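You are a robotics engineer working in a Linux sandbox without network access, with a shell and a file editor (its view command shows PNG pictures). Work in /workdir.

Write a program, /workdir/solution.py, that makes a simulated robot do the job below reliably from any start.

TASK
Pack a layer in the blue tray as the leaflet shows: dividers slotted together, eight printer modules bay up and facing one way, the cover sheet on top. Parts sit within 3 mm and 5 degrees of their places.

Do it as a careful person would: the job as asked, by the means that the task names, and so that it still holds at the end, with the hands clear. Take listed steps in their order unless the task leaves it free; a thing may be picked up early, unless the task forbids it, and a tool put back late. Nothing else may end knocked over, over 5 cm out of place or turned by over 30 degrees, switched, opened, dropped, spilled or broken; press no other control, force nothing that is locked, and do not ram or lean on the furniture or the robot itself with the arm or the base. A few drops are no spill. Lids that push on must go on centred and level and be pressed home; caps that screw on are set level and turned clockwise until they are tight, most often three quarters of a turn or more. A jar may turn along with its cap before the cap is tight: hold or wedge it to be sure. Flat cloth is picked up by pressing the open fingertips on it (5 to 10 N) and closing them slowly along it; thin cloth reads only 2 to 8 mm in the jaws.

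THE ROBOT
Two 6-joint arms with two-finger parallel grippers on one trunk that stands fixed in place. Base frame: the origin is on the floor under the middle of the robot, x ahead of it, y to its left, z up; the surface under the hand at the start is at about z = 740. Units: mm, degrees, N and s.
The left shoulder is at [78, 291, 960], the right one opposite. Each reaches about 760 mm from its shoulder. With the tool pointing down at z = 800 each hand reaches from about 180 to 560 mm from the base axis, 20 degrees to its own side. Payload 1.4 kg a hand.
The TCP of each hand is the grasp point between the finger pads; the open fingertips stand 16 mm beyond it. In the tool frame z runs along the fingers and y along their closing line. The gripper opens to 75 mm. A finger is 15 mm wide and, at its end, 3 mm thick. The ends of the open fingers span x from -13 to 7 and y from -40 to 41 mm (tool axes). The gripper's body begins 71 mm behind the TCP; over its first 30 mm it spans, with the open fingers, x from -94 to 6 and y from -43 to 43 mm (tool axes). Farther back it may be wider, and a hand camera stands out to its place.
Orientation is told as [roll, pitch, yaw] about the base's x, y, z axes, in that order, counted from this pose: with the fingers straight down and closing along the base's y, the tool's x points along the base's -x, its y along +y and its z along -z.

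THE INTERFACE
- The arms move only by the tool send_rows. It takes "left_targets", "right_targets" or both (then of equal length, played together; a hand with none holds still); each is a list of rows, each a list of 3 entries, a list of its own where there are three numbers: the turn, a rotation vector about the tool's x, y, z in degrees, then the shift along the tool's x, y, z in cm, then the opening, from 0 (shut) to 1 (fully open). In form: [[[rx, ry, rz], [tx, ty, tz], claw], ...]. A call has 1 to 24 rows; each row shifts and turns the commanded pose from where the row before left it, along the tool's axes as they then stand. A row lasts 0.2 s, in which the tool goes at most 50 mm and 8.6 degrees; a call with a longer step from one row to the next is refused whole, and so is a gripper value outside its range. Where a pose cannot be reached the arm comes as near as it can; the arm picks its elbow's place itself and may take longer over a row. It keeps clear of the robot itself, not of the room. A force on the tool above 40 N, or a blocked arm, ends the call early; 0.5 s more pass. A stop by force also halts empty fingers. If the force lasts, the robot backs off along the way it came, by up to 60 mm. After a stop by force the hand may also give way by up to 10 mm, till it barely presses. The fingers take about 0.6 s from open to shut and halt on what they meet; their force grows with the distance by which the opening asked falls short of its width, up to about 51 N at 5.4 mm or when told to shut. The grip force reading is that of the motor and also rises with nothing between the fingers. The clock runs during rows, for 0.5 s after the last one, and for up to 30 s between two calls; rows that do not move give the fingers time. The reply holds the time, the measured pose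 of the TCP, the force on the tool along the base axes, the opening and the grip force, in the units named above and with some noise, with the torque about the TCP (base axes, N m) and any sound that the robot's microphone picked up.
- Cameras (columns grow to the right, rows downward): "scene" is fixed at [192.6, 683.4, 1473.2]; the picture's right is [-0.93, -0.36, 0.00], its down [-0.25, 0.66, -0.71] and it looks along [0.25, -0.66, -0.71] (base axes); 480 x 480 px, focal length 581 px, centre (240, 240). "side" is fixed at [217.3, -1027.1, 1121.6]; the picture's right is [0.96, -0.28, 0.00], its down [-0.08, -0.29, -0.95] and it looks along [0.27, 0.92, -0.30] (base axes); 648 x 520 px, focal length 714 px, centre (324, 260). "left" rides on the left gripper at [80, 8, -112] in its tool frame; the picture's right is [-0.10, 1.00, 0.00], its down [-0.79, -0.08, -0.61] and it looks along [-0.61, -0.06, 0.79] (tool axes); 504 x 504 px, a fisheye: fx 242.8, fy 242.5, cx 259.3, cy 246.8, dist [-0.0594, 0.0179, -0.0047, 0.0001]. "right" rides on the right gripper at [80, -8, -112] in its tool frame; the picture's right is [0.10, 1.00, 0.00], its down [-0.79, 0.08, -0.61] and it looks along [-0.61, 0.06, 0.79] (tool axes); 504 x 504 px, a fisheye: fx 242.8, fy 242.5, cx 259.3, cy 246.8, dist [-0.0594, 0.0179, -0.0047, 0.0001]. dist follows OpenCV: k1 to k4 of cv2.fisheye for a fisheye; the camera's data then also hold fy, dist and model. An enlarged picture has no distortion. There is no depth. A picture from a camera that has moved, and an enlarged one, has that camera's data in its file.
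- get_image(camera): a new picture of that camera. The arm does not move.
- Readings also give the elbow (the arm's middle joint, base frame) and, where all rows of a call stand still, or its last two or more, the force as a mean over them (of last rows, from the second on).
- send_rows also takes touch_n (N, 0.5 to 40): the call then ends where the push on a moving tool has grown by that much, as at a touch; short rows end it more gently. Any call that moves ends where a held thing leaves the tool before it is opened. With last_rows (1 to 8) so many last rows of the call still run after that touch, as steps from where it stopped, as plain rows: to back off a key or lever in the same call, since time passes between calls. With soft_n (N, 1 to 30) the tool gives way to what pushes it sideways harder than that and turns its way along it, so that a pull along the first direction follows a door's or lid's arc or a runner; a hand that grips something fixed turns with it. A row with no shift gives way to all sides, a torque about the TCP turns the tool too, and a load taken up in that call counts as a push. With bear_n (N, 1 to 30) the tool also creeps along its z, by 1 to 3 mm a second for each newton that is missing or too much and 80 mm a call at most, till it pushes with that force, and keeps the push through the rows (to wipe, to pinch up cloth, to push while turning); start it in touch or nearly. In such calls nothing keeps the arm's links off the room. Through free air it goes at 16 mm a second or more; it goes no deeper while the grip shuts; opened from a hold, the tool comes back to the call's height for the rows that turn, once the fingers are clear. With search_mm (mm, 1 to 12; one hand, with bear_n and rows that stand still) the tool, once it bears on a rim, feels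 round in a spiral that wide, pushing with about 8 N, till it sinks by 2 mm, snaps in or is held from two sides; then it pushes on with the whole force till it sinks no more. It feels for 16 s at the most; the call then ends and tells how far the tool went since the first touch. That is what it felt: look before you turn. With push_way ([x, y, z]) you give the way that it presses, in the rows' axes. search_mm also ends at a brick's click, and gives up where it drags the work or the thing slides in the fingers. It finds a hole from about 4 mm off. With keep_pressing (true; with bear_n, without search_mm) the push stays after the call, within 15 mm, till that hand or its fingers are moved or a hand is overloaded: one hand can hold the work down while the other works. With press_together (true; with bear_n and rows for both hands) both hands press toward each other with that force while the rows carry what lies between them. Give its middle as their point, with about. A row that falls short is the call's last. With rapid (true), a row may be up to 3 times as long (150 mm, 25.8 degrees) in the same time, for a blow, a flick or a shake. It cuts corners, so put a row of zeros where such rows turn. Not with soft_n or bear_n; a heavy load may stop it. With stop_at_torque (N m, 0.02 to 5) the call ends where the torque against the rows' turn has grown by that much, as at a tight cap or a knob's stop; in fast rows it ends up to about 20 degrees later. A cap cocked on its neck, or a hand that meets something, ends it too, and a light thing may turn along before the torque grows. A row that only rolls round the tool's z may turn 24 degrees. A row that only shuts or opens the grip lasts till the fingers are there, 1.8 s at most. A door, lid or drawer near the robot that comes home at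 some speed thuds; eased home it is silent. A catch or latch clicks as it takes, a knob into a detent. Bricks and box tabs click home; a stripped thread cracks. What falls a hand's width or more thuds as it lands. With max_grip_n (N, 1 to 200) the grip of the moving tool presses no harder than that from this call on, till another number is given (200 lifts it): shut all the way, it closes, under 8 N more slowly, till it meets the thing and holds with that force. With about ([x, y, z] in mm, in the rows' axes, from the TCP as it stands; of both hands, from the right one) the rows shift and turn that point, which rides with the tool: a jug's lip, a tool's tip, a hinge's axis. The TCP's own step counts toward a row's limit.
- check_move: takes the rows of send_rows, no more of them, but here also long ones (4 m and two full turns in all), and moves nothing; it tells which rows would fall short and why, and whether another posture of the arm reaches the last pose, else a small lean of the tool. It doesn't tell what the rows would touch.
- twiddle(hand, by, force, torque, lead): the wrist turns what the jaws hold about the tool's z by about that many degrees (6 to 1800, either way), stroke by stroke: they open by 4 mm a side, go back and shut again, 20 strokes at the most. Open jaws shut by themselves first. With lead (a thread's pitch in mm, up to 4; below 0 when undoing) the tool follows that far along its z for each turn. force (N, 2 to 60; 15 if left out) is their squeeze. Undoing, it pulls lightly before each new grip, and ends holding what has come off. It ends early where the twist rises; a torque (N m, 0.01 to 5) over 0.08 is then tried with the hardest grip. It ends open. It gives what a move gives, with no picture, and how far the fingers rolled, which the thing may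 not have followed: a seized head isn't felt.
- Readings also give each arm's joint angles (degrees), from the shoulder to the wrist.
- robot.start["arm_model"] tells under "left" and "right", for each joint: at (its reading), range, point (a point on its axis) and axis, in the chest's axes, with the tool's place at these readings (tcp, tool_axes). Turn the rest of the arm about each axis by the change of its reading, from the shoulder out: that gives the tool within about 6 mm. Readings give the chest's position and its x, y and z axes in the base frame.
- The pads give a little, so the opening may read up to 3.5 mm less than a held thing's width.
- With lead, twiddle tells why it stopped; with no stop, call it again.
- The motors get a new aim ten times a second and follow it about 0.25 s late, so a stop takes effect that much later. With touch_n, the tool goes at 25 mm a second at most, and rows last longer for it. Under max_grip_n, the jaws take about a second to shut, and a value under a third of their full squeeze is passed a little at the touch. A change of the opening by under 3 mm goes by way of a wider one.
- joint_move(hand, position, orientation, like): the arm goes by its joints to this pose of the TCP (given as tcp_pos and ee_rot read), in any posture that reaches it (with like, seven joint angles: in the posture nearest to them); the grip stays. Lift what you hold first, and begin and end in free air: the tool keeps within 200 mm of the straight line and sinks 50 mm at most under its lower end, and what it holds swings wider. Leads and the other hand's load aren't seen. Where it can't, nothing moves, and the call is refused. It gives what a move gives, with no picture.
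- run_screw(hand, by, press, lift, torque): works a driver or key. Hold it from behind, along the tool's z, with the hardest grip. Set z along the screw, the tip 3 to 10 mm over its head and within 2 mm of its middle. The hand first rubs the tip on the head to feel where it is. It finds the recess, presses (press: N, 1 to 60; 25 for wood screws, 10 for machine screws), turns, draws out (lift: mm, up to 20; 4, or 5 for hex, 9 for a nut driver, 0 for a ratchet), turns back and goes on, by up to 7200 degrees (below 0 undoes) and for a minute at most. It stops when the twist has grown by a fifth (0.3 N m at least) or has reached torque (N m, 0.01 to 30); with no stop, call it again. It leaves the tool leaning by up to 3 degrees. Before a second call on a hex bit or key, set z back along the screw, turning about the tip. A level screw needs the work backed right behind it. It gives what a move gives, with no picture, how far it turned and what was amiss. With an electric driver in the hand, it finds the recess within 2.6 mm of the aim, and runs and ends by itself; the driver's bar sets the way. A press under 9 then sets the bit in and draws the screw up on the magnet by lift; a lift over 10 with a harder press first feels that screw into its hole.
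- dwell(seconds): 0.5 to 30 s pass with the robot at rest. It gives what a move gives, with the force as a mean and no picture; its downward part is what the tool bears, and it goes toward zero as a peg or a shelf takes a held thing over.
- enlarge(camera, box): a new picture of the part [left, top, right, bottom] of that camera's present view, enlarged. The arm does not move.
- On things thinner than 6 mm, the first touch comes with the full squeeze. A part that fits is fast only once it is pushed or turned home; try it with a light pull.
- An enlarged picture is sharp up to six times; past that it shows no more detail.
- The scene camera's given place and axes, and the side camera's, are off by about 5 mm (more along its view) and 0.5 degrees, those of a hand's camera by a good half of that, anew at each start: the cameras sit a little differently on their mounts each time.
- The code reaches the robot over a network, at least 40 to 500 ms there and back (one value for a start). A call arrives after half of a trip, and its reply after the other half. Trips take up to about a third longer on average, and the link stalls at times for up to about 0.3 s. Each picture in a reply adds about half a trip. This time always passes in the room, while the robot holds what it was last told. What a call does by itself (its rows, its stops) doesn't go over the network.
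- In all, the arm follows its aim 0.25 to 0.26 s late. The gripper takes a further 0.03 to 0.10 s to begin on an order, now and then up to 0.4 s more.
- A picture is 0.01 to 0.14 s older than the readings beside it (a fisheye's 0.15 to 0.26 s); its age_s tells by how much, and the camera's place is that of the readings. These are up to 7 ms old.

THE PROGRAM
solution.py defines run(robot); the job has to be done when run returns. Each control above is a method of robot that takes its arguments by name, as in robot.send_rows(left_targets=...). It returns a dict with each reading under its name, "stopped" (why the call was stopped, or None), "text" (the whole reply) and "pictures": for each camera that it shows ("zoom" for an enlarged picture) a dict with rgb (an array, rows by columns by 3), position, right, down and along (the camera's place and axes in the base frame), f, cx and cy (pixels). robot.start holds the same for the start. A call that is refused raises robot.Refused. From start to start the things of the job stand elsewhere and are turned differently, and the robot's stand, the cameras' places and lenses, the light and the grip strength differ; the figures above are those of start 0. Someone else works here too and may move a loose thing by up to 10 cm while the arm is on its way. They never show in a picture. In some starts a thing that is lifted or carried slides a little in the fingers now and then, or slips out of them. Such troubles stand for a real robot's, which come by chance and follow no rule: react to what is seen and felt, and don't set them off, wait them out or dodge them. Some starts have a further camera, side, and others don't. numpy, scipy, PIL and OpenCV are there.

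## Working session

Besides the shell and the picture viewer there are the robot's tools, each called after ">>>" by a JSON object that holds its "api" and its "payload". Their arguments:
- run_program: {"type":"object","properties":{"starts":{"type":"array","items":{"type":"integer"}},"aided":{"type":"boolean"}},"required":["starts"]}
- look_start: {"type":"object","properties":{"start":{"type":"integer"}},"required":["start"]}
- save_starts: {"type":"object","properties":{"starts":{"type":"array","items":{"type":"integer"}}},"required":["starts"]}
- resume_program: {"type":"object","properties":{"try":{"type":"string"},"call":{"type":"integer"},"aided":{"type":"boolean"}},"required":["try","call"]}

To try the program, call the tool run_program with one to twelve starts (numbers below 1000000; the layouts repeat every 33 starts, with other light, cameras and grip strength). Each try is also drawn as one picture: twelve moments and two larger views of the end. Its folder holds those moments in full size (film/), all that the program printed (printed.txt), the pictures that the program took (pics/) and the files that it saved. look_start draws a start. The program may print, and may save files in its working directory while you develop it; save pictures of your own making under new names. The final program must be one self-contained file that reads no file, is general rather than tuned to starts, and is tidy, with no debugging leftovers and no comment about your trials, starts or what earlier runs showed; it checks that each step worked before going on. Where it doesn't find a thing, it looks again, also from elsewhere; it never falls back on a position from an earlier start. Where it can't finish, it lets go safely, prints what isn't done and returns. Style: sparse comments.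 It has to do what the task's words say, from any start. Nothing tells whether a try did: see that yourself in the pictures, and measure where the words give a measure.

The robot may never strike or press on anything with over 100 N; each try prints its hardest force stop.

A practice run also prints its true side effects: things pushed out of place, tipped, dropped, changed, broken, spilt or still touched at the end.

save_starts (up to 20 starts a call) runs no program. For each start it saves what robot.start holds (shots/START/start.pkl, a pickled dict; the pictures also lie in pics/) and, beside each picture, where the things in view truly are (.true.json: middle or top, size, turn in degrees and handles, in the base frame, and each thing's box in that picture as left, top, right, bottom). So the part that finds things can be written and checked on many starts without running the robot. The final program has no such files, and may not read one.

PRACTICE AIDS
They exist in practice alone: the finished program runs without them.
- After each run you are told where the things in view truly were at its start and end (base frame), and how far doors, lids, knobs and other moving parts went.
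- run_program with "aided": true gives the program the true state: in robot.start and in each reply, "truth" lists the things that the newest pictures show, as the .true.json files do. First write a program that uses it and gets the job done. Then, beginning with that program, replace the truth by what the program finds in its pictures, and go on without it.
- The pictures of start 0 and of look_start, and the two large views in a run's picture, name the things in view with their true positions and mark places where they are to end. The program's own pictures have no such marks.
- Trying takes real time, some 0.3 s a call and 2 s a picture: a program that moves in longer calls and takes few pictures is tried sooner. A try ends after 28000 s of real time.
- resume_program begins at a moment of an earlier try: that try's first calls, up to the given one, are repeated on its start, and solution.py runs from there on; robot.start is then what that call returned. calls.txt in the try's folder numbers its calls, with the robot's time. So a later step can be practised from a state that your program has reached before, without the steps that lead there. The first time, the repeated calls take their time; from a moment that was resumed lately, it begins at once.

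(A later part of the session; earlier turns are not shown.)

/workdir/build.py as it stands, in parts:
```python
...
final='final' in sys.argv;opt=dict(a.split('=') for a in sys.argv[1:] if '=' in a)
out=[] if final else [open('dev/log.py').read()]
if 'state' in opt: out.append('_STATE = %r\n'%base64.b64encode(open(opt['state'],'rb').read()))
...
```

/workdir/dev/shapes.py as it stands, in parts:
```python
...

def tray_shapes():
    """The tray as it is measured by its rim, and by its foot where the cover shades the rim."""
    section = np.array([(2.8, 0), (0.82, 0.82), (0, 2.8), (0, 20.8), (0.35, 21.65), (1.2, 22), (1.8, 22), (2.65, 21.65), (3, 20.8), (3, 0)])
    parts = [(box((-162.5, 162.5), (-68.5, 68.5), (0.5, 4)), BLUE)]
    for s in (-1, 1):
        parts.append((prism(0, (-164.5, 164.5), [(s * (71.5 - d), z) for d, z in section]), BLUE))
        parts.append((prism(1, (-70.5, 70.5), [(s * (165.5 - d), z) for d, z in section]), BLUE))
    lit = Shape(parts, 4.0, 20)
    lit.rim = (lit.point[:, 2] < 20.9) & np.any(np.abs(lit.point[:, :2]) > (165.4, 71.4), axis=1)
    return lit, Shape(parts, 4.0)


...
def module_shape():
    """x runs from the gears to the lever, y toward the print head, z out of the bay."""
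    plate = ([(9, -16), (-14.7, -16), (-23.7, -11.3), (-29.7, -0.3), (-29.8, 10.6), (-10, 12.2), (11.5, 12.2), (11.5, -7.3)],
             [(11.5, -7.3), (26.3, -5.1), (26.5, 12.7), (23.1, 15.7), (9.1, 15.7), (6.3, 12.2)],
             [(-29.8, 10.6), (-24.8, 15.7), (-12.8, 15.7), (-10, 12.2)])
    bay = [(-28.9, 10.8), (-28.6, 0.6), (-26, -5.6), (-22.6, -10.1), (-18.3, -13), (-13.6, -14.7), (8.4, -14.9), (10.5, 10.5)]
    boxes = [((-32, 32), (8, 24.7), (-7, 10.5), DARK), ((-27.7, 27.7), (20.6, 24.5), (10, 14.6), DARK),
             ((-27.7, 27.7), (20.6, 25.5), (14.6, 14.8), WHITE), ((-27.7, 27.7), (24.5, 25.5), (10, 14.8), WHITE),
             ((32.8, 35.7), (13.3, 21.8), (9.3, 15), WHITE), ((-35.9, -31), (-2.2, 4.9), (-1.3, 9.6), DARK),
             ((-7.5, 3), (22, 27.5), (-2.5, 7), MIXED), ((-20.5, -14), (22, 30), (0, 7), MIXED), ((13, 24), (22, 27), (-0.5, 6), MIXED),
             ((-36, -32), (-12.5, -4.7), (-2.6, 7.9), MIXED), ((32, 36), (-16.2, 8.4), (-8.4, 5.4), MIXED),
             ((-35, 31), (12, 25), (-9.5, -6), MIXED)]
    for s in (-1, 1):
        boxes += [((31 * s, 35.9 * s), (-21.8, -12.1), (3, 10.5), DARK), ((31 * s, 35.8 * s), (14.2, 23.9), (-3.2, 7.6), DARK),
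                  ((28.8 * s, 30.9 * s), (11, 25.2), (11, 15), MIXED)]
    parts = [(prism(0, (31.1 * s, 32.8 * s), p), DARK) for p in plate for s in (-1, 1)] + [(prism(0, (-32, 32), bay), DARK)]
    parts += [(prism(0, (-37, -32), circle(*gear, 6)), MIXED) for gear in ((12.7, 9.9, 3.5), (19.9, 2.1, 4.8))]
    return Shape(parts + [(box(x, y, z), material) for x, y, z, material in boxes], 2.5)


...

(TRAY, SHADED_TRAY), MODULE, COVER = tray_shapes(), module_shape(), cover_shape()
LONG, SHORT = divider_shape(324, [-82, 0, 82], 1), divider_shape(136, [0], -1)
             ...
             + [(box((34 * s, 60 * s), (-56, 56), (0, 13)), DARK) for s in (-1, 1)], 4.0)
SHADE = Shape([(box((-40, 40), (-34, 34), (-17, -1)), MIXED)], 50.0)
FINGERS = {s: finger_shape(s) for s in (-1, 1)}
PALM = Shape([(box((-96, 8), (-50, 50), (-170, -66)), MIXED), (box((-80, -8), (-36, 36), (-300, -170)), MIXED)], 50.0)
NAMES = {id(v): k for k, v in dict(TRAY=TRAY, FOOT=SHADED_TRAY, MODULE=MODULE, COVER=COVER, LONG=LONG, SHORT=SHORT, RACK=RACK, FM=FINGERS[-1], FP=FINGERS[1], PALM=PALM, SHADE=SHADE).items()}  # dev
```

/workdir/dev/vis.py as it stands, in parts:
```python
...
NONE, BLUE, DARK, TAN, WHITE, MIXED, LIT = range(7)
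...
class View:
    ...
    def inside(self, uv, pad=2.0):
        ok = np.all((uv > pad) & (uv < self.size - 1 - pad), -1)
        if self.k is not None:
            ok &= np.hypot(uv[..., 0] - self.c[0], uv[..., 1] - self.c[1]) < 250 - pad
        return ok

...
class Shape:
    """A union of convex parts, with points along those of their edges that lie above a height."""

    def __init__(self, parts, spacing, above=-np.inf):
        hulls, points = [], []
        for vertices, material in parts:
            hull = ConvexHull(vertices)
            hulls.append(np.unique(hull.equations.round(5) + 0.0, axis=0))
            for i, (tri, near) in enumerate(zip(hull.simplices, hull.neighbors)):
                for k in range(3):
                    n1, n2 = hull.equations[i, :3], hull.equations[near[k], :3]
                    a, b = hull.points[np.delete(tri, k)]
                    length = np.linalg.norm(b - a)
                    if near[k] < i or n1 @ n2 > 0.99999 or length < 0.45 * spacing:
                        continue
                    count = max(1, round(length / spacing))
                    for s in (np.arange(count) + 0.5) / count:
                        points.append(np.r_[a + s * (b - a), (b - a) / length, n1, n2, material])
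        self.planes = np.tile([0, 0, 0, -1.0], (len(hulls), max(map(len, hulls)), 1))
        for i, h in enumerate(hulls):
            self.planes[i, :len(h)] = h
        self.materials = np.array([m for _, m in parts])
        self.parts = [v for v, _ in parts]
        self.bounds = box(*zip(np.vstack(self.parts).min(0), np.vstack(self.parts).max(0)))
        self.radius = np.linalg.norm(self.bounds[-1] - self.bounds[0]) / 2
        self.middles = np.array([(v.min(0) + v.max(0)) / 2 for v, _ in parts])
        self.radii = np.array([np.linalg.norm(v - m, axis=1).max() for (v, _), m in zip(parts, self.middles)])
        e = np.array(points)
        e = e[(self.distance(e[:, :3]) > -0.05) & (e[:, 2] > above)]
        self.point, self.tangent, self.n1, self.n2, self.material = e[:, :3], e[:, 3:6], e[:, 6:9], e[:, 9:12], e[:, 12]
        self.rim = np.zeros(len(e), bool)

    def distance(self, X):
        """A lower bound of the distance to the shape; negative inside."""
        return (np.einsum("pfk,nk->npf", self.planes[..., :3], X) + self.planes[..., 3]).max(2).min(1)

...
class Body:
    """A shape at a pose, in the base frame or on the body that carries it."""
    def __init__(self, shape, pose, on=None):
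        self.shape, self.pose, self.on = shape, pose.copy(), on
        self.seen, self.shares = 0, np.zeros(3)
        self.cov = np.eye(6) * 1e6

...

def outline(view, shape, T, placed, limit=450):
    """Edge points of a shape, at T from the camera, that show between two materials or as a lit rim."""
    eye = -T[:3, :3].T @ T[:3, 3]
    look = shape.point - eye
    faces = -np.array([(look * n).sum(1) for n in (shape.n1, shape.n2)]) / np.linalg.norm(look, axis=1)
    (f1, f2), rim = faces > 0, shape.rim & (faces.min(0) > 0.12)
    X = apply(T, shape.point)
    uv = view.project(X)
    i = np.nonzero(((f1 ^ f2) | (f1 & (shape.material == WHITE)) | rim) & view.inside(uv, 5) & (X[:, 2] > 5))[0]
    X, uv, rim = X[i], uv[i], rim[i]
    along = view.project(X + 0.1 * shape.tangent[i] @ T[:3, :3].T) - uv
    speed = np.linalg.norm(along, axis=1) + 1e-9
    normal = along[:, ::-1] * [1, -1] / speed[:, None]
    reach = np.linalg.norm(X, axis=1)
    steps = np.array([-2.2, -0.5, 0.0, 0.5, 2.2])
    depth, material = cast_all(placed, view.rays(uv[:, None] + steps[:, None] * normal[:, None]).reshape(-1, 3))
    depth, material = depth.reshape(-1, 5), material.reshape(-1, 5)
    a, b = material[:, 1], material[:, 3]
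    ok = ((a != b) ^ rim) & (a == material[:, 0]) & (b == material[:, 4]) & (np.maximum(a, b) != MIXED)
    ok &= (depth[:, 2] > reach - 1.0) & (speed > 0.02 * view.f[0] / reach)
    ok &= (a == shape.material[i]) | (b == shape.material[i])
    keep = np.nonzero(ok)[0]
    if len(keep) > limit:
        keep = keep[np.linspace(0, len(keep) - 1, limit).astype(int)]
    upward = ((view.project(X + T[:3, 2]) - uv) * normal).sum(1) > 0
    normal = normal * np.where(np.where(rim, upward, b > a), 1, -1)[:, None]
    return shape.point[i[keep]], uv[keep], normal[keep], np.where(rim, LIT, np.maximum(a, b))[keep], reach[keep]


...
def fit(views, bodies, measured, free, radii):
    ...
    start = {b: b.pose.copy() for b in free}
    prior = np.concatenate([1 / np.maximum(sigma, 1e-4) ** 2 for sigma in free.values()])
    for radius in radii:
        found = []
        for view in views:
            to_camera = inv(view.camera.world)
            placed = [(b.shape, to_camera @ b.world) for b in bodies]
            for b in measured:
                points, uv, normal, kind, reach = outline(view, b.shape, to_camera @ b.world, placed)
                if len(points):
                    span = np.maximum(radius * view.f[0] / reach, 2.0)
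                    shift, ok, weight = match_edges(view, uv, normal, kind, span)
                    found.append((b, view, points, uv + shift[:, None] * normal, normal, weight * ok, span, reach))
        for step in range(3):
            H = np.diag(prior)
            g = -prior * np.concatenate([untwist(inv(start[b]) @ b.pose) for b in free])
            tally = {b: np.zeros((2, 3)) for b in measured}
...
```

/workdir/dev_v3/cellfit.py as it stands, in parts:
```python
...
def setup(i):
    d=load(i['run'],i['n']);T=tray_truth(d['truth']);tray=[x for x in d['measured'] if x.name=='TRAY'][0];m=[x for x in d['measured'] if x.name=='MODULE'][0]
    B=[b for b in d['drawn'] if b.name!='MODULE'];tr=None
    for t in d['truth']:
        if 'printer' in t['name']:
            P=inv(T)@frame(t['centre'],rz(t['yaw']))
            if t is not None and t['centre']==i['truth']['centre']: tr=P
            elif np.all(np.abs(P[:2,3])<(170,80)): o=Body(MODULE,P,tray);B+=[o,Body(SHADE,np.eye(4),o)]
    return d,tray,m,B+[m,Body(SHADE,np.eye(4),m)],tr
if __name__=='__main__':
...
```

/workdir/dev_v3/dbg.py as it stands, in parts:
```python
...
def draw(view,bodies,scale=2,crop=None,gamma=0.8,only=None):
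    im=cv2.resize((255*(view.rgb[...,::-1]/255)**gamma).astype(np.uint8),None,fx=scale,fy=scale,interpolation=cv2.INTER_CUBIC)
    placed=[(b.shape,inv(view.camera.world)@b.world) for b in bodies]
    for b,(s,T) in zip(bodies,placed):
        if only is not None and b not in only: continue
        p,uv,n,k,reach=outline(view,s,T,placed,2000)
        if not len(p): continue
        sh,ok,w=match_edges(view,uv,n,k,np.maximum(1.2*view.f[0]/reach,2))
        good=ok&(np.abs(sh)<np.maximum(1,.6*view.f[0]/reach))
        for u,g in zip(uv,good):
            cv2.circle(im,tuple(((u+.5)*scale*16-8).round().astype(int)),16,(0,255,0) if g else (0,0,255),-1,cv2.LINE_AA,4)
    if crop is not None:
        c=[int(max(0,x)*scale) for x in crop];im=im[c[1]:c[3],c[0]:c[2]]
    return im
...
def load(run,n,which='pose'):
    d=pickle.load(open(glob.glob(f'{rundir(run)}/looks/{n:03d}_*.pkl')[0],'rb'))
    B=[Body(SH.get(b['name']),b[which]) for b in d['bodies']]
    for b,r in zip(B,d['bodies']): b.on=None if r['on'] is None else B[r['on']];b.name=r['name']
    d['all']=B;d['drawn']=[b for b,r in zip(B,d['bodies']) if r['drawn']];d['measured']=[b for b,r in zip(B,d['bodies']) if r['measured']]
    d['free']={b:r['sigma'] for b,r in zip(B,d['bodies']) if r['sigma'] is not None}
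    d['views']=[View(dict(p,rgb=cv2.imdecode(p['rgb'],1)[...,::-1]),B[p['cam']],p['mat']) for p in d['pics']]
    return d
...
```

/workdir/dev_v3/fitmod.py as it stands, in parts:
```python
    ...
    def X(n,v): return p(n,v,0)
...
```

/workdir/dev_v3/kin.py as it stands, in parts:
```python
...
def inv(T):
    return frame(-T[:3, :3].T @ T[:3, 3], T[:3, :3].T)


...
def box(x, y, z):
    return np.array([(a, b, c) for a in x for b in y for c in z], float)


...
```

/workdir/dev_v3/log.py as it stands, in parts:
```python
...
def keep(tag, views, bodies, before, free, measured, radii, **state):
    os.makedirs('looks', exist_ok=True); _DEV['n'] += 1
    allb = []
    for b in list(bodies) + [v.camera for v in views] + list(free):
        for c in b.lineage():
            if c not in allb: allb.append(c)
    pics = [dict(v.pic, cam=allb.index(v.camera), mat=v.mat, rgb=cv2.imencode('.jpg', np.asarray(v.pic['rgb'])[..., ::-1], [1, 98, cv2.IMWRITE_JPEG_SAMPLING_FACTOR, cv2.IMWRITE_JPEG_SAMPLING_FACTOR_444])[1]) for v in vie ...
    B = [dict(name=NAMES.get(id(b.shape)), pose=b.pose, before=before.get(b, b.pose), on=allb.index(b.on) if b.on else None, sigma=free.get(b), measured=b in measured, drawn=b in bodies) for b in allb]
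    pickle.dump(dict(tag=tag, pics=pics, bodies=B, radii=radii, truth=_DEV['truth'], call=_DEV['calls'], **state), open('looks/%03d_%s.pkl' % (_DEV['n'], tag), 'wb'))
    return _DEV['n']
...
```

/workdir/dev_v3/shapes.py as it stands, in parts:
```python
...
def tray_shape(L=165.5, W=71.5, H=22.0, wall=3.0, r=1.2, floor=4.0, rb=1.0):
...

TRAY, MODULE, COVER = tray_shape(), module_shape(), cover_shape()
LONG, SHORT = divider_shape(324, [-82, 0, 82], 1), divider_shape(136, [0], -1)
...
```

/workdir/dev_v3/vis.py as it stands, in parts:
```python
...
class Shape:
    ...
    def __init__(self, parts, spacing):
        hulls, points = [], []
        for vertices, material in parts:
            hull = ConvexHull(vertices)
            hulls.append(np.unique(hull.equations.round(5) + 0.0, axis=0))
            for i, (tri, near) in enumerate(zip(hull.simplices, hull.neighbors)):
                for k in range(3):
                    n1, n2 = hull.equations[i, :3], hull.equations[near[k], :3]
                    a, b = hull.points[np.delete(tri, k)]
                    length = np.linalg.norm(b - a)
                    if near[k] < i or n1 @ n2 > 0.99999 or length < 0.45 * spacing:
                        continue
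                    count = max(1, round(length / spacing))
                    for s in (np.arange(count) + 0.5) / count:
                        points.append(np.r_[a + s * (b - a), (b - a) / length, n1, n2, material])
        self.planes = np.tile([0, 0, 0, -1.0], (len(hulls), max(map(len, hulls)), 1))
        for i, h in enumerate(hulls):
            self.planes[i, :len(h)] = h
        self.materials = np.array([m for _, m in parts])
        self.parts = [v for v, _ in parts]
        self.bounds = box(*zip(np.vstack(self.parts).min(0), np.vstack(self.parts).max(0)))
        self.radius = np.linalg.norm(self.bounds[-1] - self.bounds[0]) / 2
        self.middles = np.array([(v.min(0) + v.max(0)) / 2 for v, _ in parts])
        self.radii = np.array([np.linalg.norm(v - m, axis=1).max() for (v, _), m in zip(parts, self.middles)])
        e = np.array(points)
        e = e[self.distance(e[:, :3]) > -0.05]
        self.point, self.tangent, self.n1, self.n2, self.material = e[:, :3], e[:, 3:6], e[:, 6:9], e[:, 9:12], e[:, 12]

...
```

View /workdir/m.png

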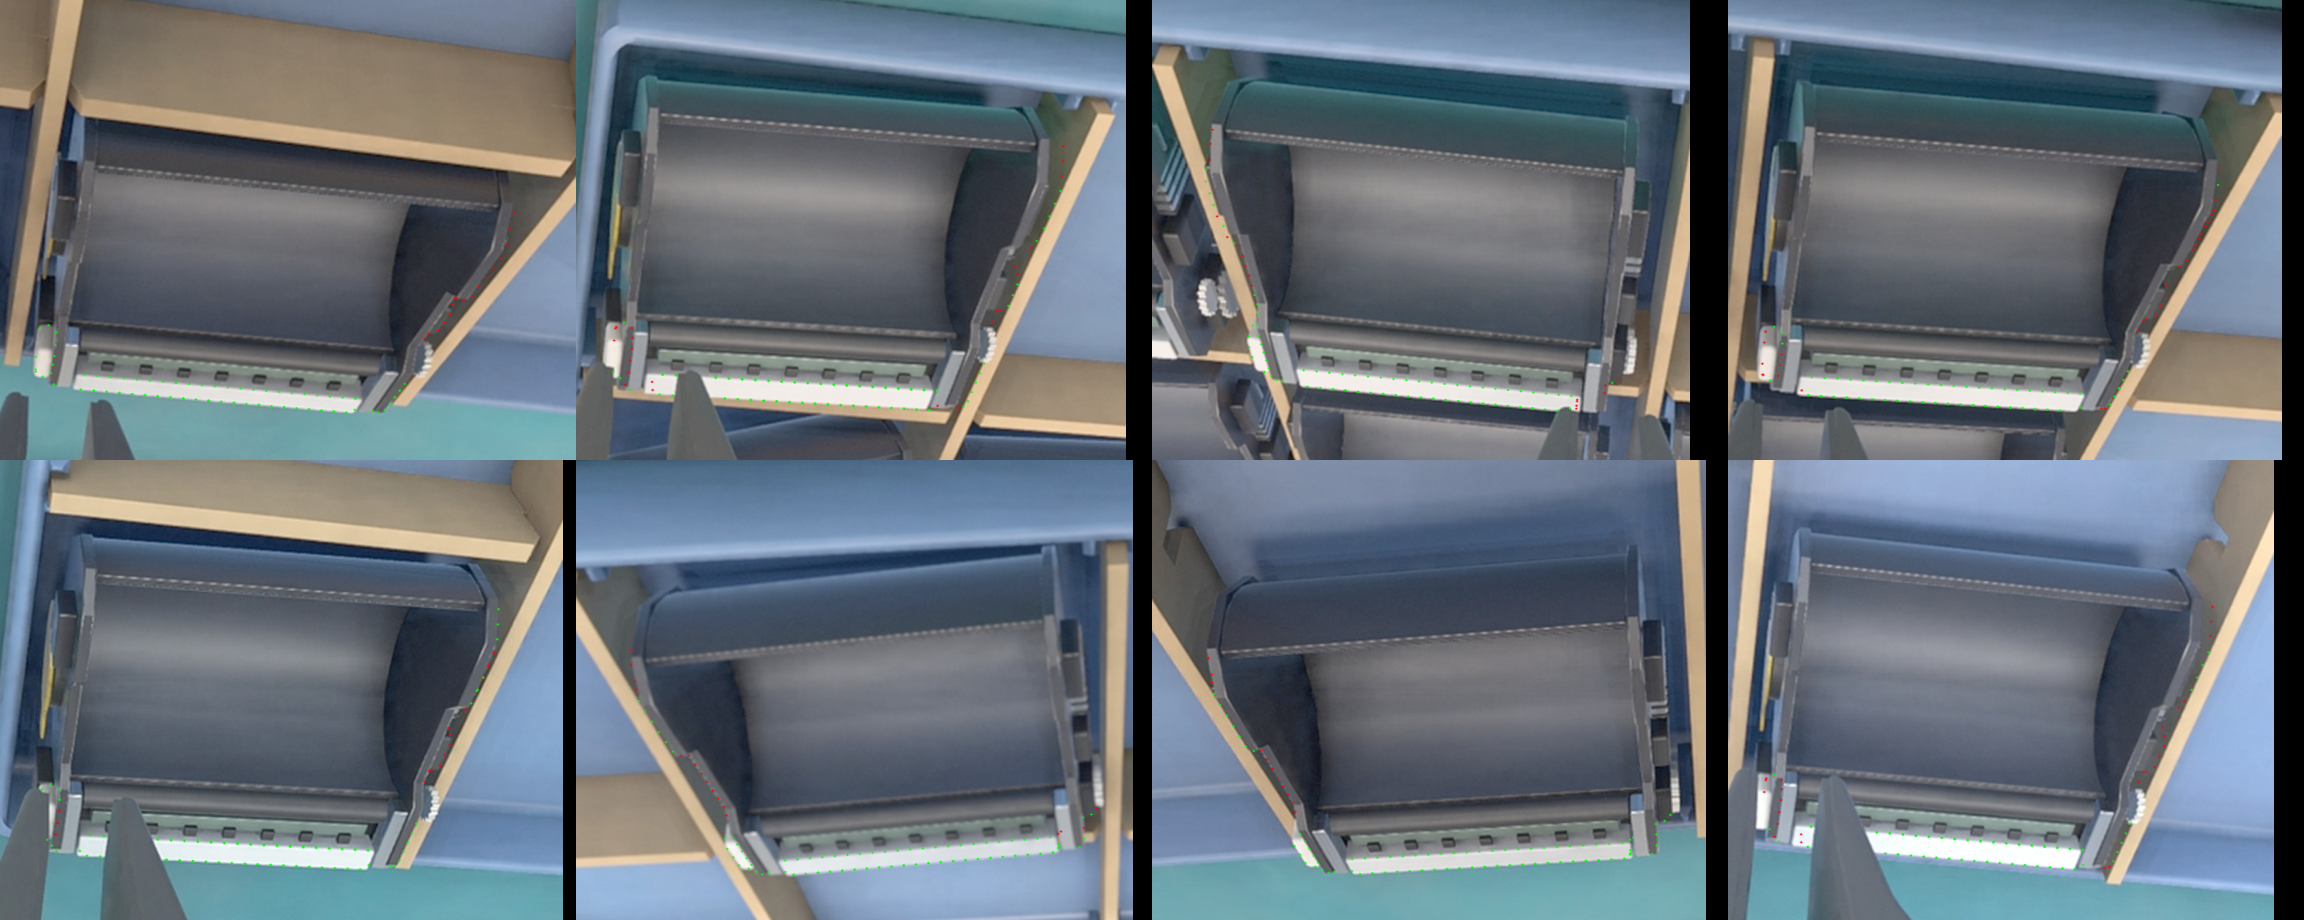

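```bash
cd /workdir; python - <<'E'
s=open('dev/vis.py').read()
s=s.replace('''    """A union of convex parts, with points along those of their edges that lie above a height."""

    def __init__(self, parts, spacing, above=-np.inf):''','''    """A union of convex parts, with points along their edges; masks tell which of these show in light and in shade."""

    def __init__(self, parts, spacing):''')
s=s.replace("""        e = e[(self.distance(e[:, :3]) > -0.05) & (e[:, 2] > above)]
""","""        e = e[self.distance(e[:, :3]) > -0.05]
""")
s=s.replace("count = max(1, round(length / spacing))","count = max(5 if material == WHITE else 1, round(length / spacing))")
s=s.replace("""        self.rim = np.zeros(len(e), bool)
""","""        self.in_light = self.in_shade = np.ones(len(e), bool)
        self.rim = ~self.in_light
""")
s=s.replace("""        self.seen, self.shares = 0, np.zeros(3)
""","""        self.seen, self.shares, self.shaded = 0, np.zeros(3), False
""")
s=s.replace('''def outline(view, shape, T, placed, limit=450):
    """Edge points of a shape, at T from the camera, that show between two materials or as a lit rim."""
    eye = -T[:3, :3].T @ T[:3, 3]
    look = shape.point - eye
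''','''def outline(view, body, placed, limit=450):
    """Edge points of a body that show between two materials, or as a lit rim."""
    shape, T = body.shape, inv(view.camera.world) @ body.world
    look = shape.point - inv(T)[:3, 3]
''')
s=s.replace("""    i = np.nonzero(((f1 ^ f2) | (f1 & (shape.material == WHITE)) | rim) & view.inside(uv, 5) & (X[:, 2] > 5))[0]
""","""    shows = ((f1 ^ f2) | (f1 & (shape.material == WHITE)) | rim) & (shape.in_shade if body.shaded else shape.in_light)
    i = np.nonzero(shows & view.inside(uv, 5) & (X[:, 2] > 5))[0]
""")
s=s.replace("outline(view, b.shape, to_camera @ b.world, placed)","outline(view, b, placed)")
open('dev/vis.py','w').write(s)
s=open('dev/shapes.py').read()
s=s.replace('''def tray_shapes():
    """The tray as it is measured by its rim, and by its foot where the cover shades the rim."""''','''def tray_shape():
    """It is measured by its rim, and by its foot when the cover shades the rim."""''')
s=s.replace("""    lit = Shape(parts, 4.0, 20)
    lit.rim = (lit.point[:, 2] < 20.9) & np.any(np.abs(lit.point[:, :2]) > (165.4, 71.4), axis=1)
    return lit, Shape(parts, 4.0)""","""    shape = Shape(parts, 4.0)
    x, y, z = np.abs(shape.point.T)
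    shape.in_light, shape.in_shade, shape.rim = z > 20, z < 4, (np.abs(z - 20.8) < 0.1) & ((x > 165.4) | (y > 71.4))
    return shape""")
s=s.replace("""    return Shape(parts + [(box(x, y, z), material) for x, y, z, material in boxes], 2.5)""","""    shape = Shape(parts + [(box(x, y, z), material) for x, y, z, material in boxes], 2.5)
    shape.in_shade = shape.material == WHITE
    return shape""")
s=s.replace("(TRAY, SHADED_TRAY), MODULE, COVER = tray_shapes(),","TRAY, MODULE, COVER = tray_shape(),")
s=s.replace("SHADE = Shape([(box((-40, 40), (-34, 34), (-17, -1)), MIXED)], 50.0)","STAND = Shape([(box((-140, 141), (-405, 405), (777, 851)), MIXED)], 500.0)")
s=s.replace(" FOOT=SHADED_TRAY,","").replace("SHADE=SHADE","STAND=STAND")
open('dev/shapes.py','w').write(s)
s=open('dev/log.py').read()
s=s.replace("measured=b in measured,","measured=b in measured, shaded=b.shaded,")
open('dev/log.py','w').write(s)
s=open('dev/dbg.py').read()
s=s.replace("outline(view,s,T,placed,2000)","outline(view,b,placed,2000)").replace(";b.name=r['name']",";b.name=r['name'];b.shaded=r.get('shaded',False)")
open('dev/dbg.py','w').write(s)
s=open('dev/cellfit.py').read()
s=s.replace("o=Body(MODULE,P,tray);B+=[o,Body(SHADE,np.eye(4),o)]","B+=[Body(MODULE,P,tray)]").replace("return d,tray,m,B+[m,Body(SHADE,np.eye(4),m)],tr","m.shaded=True;return d,tray,m,B+[m],tr")
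open('dev/cellfit.py','w').write(s)
E
python dev/cellfit.py 0.3 0.5
```

```text
019_start112 163 0 [-4.05  0.86  0.01  0.1   0.09  0.16  0.56  0.91  0.36  0.96] 188
019_start112 1323 4 [-4.03 -1.5  -0.    0.11 -0.    0.04  0.61  0.91  0.76  0.96] 178
019_start120 833 1 [ 0.39  0.86  0.17  0.23 -0.14 -0.49  0.96  0.98  0.94  0.93] 186
019_start120 1375 1 [ 0.24  0.04  0.02  0.08  0.08 -0.31  0.85  0.99  0.6   0.96] 154
019_start120 1465 2 [-3.4  -0.61  0.02  0.03  0.    0.3   0.72  0.9   0.92  0.96] 70
019_start120 2605 1 [-0.21 -0.02 -0.   -0.01  0.01  0.21  0.5   0.99  0.97  0.93] 112
019_start120 2866 0 [ 0.2  -0.8   0.03  0.12  0.06 -0.35  0.81  0.96  0.34  0.98] 194
019_start99 972 4 [-2.53  1.09 -0.01  0.    0.12  0.09  0.67  0.93  0.76  0.92] 133
019_start99 2477 6 [-0.11 -0.18  0.03  0.06 -0.    0.14  0.65  0.98  0.52  0.97] 66
85 
 [[-1.17 -1.21 -0.01 -0.   -0.04 -0.48  0.68  0.91  0.32  0.73]
 [ 0.28 -0.18  0.04  0.11  0.06  0.08  0.87  0.98  0.85  0.95]
 [ 1.13  0.78  0.14  0.23  0.12  0.68  0.96  0.99  0.98  0.98]]
```

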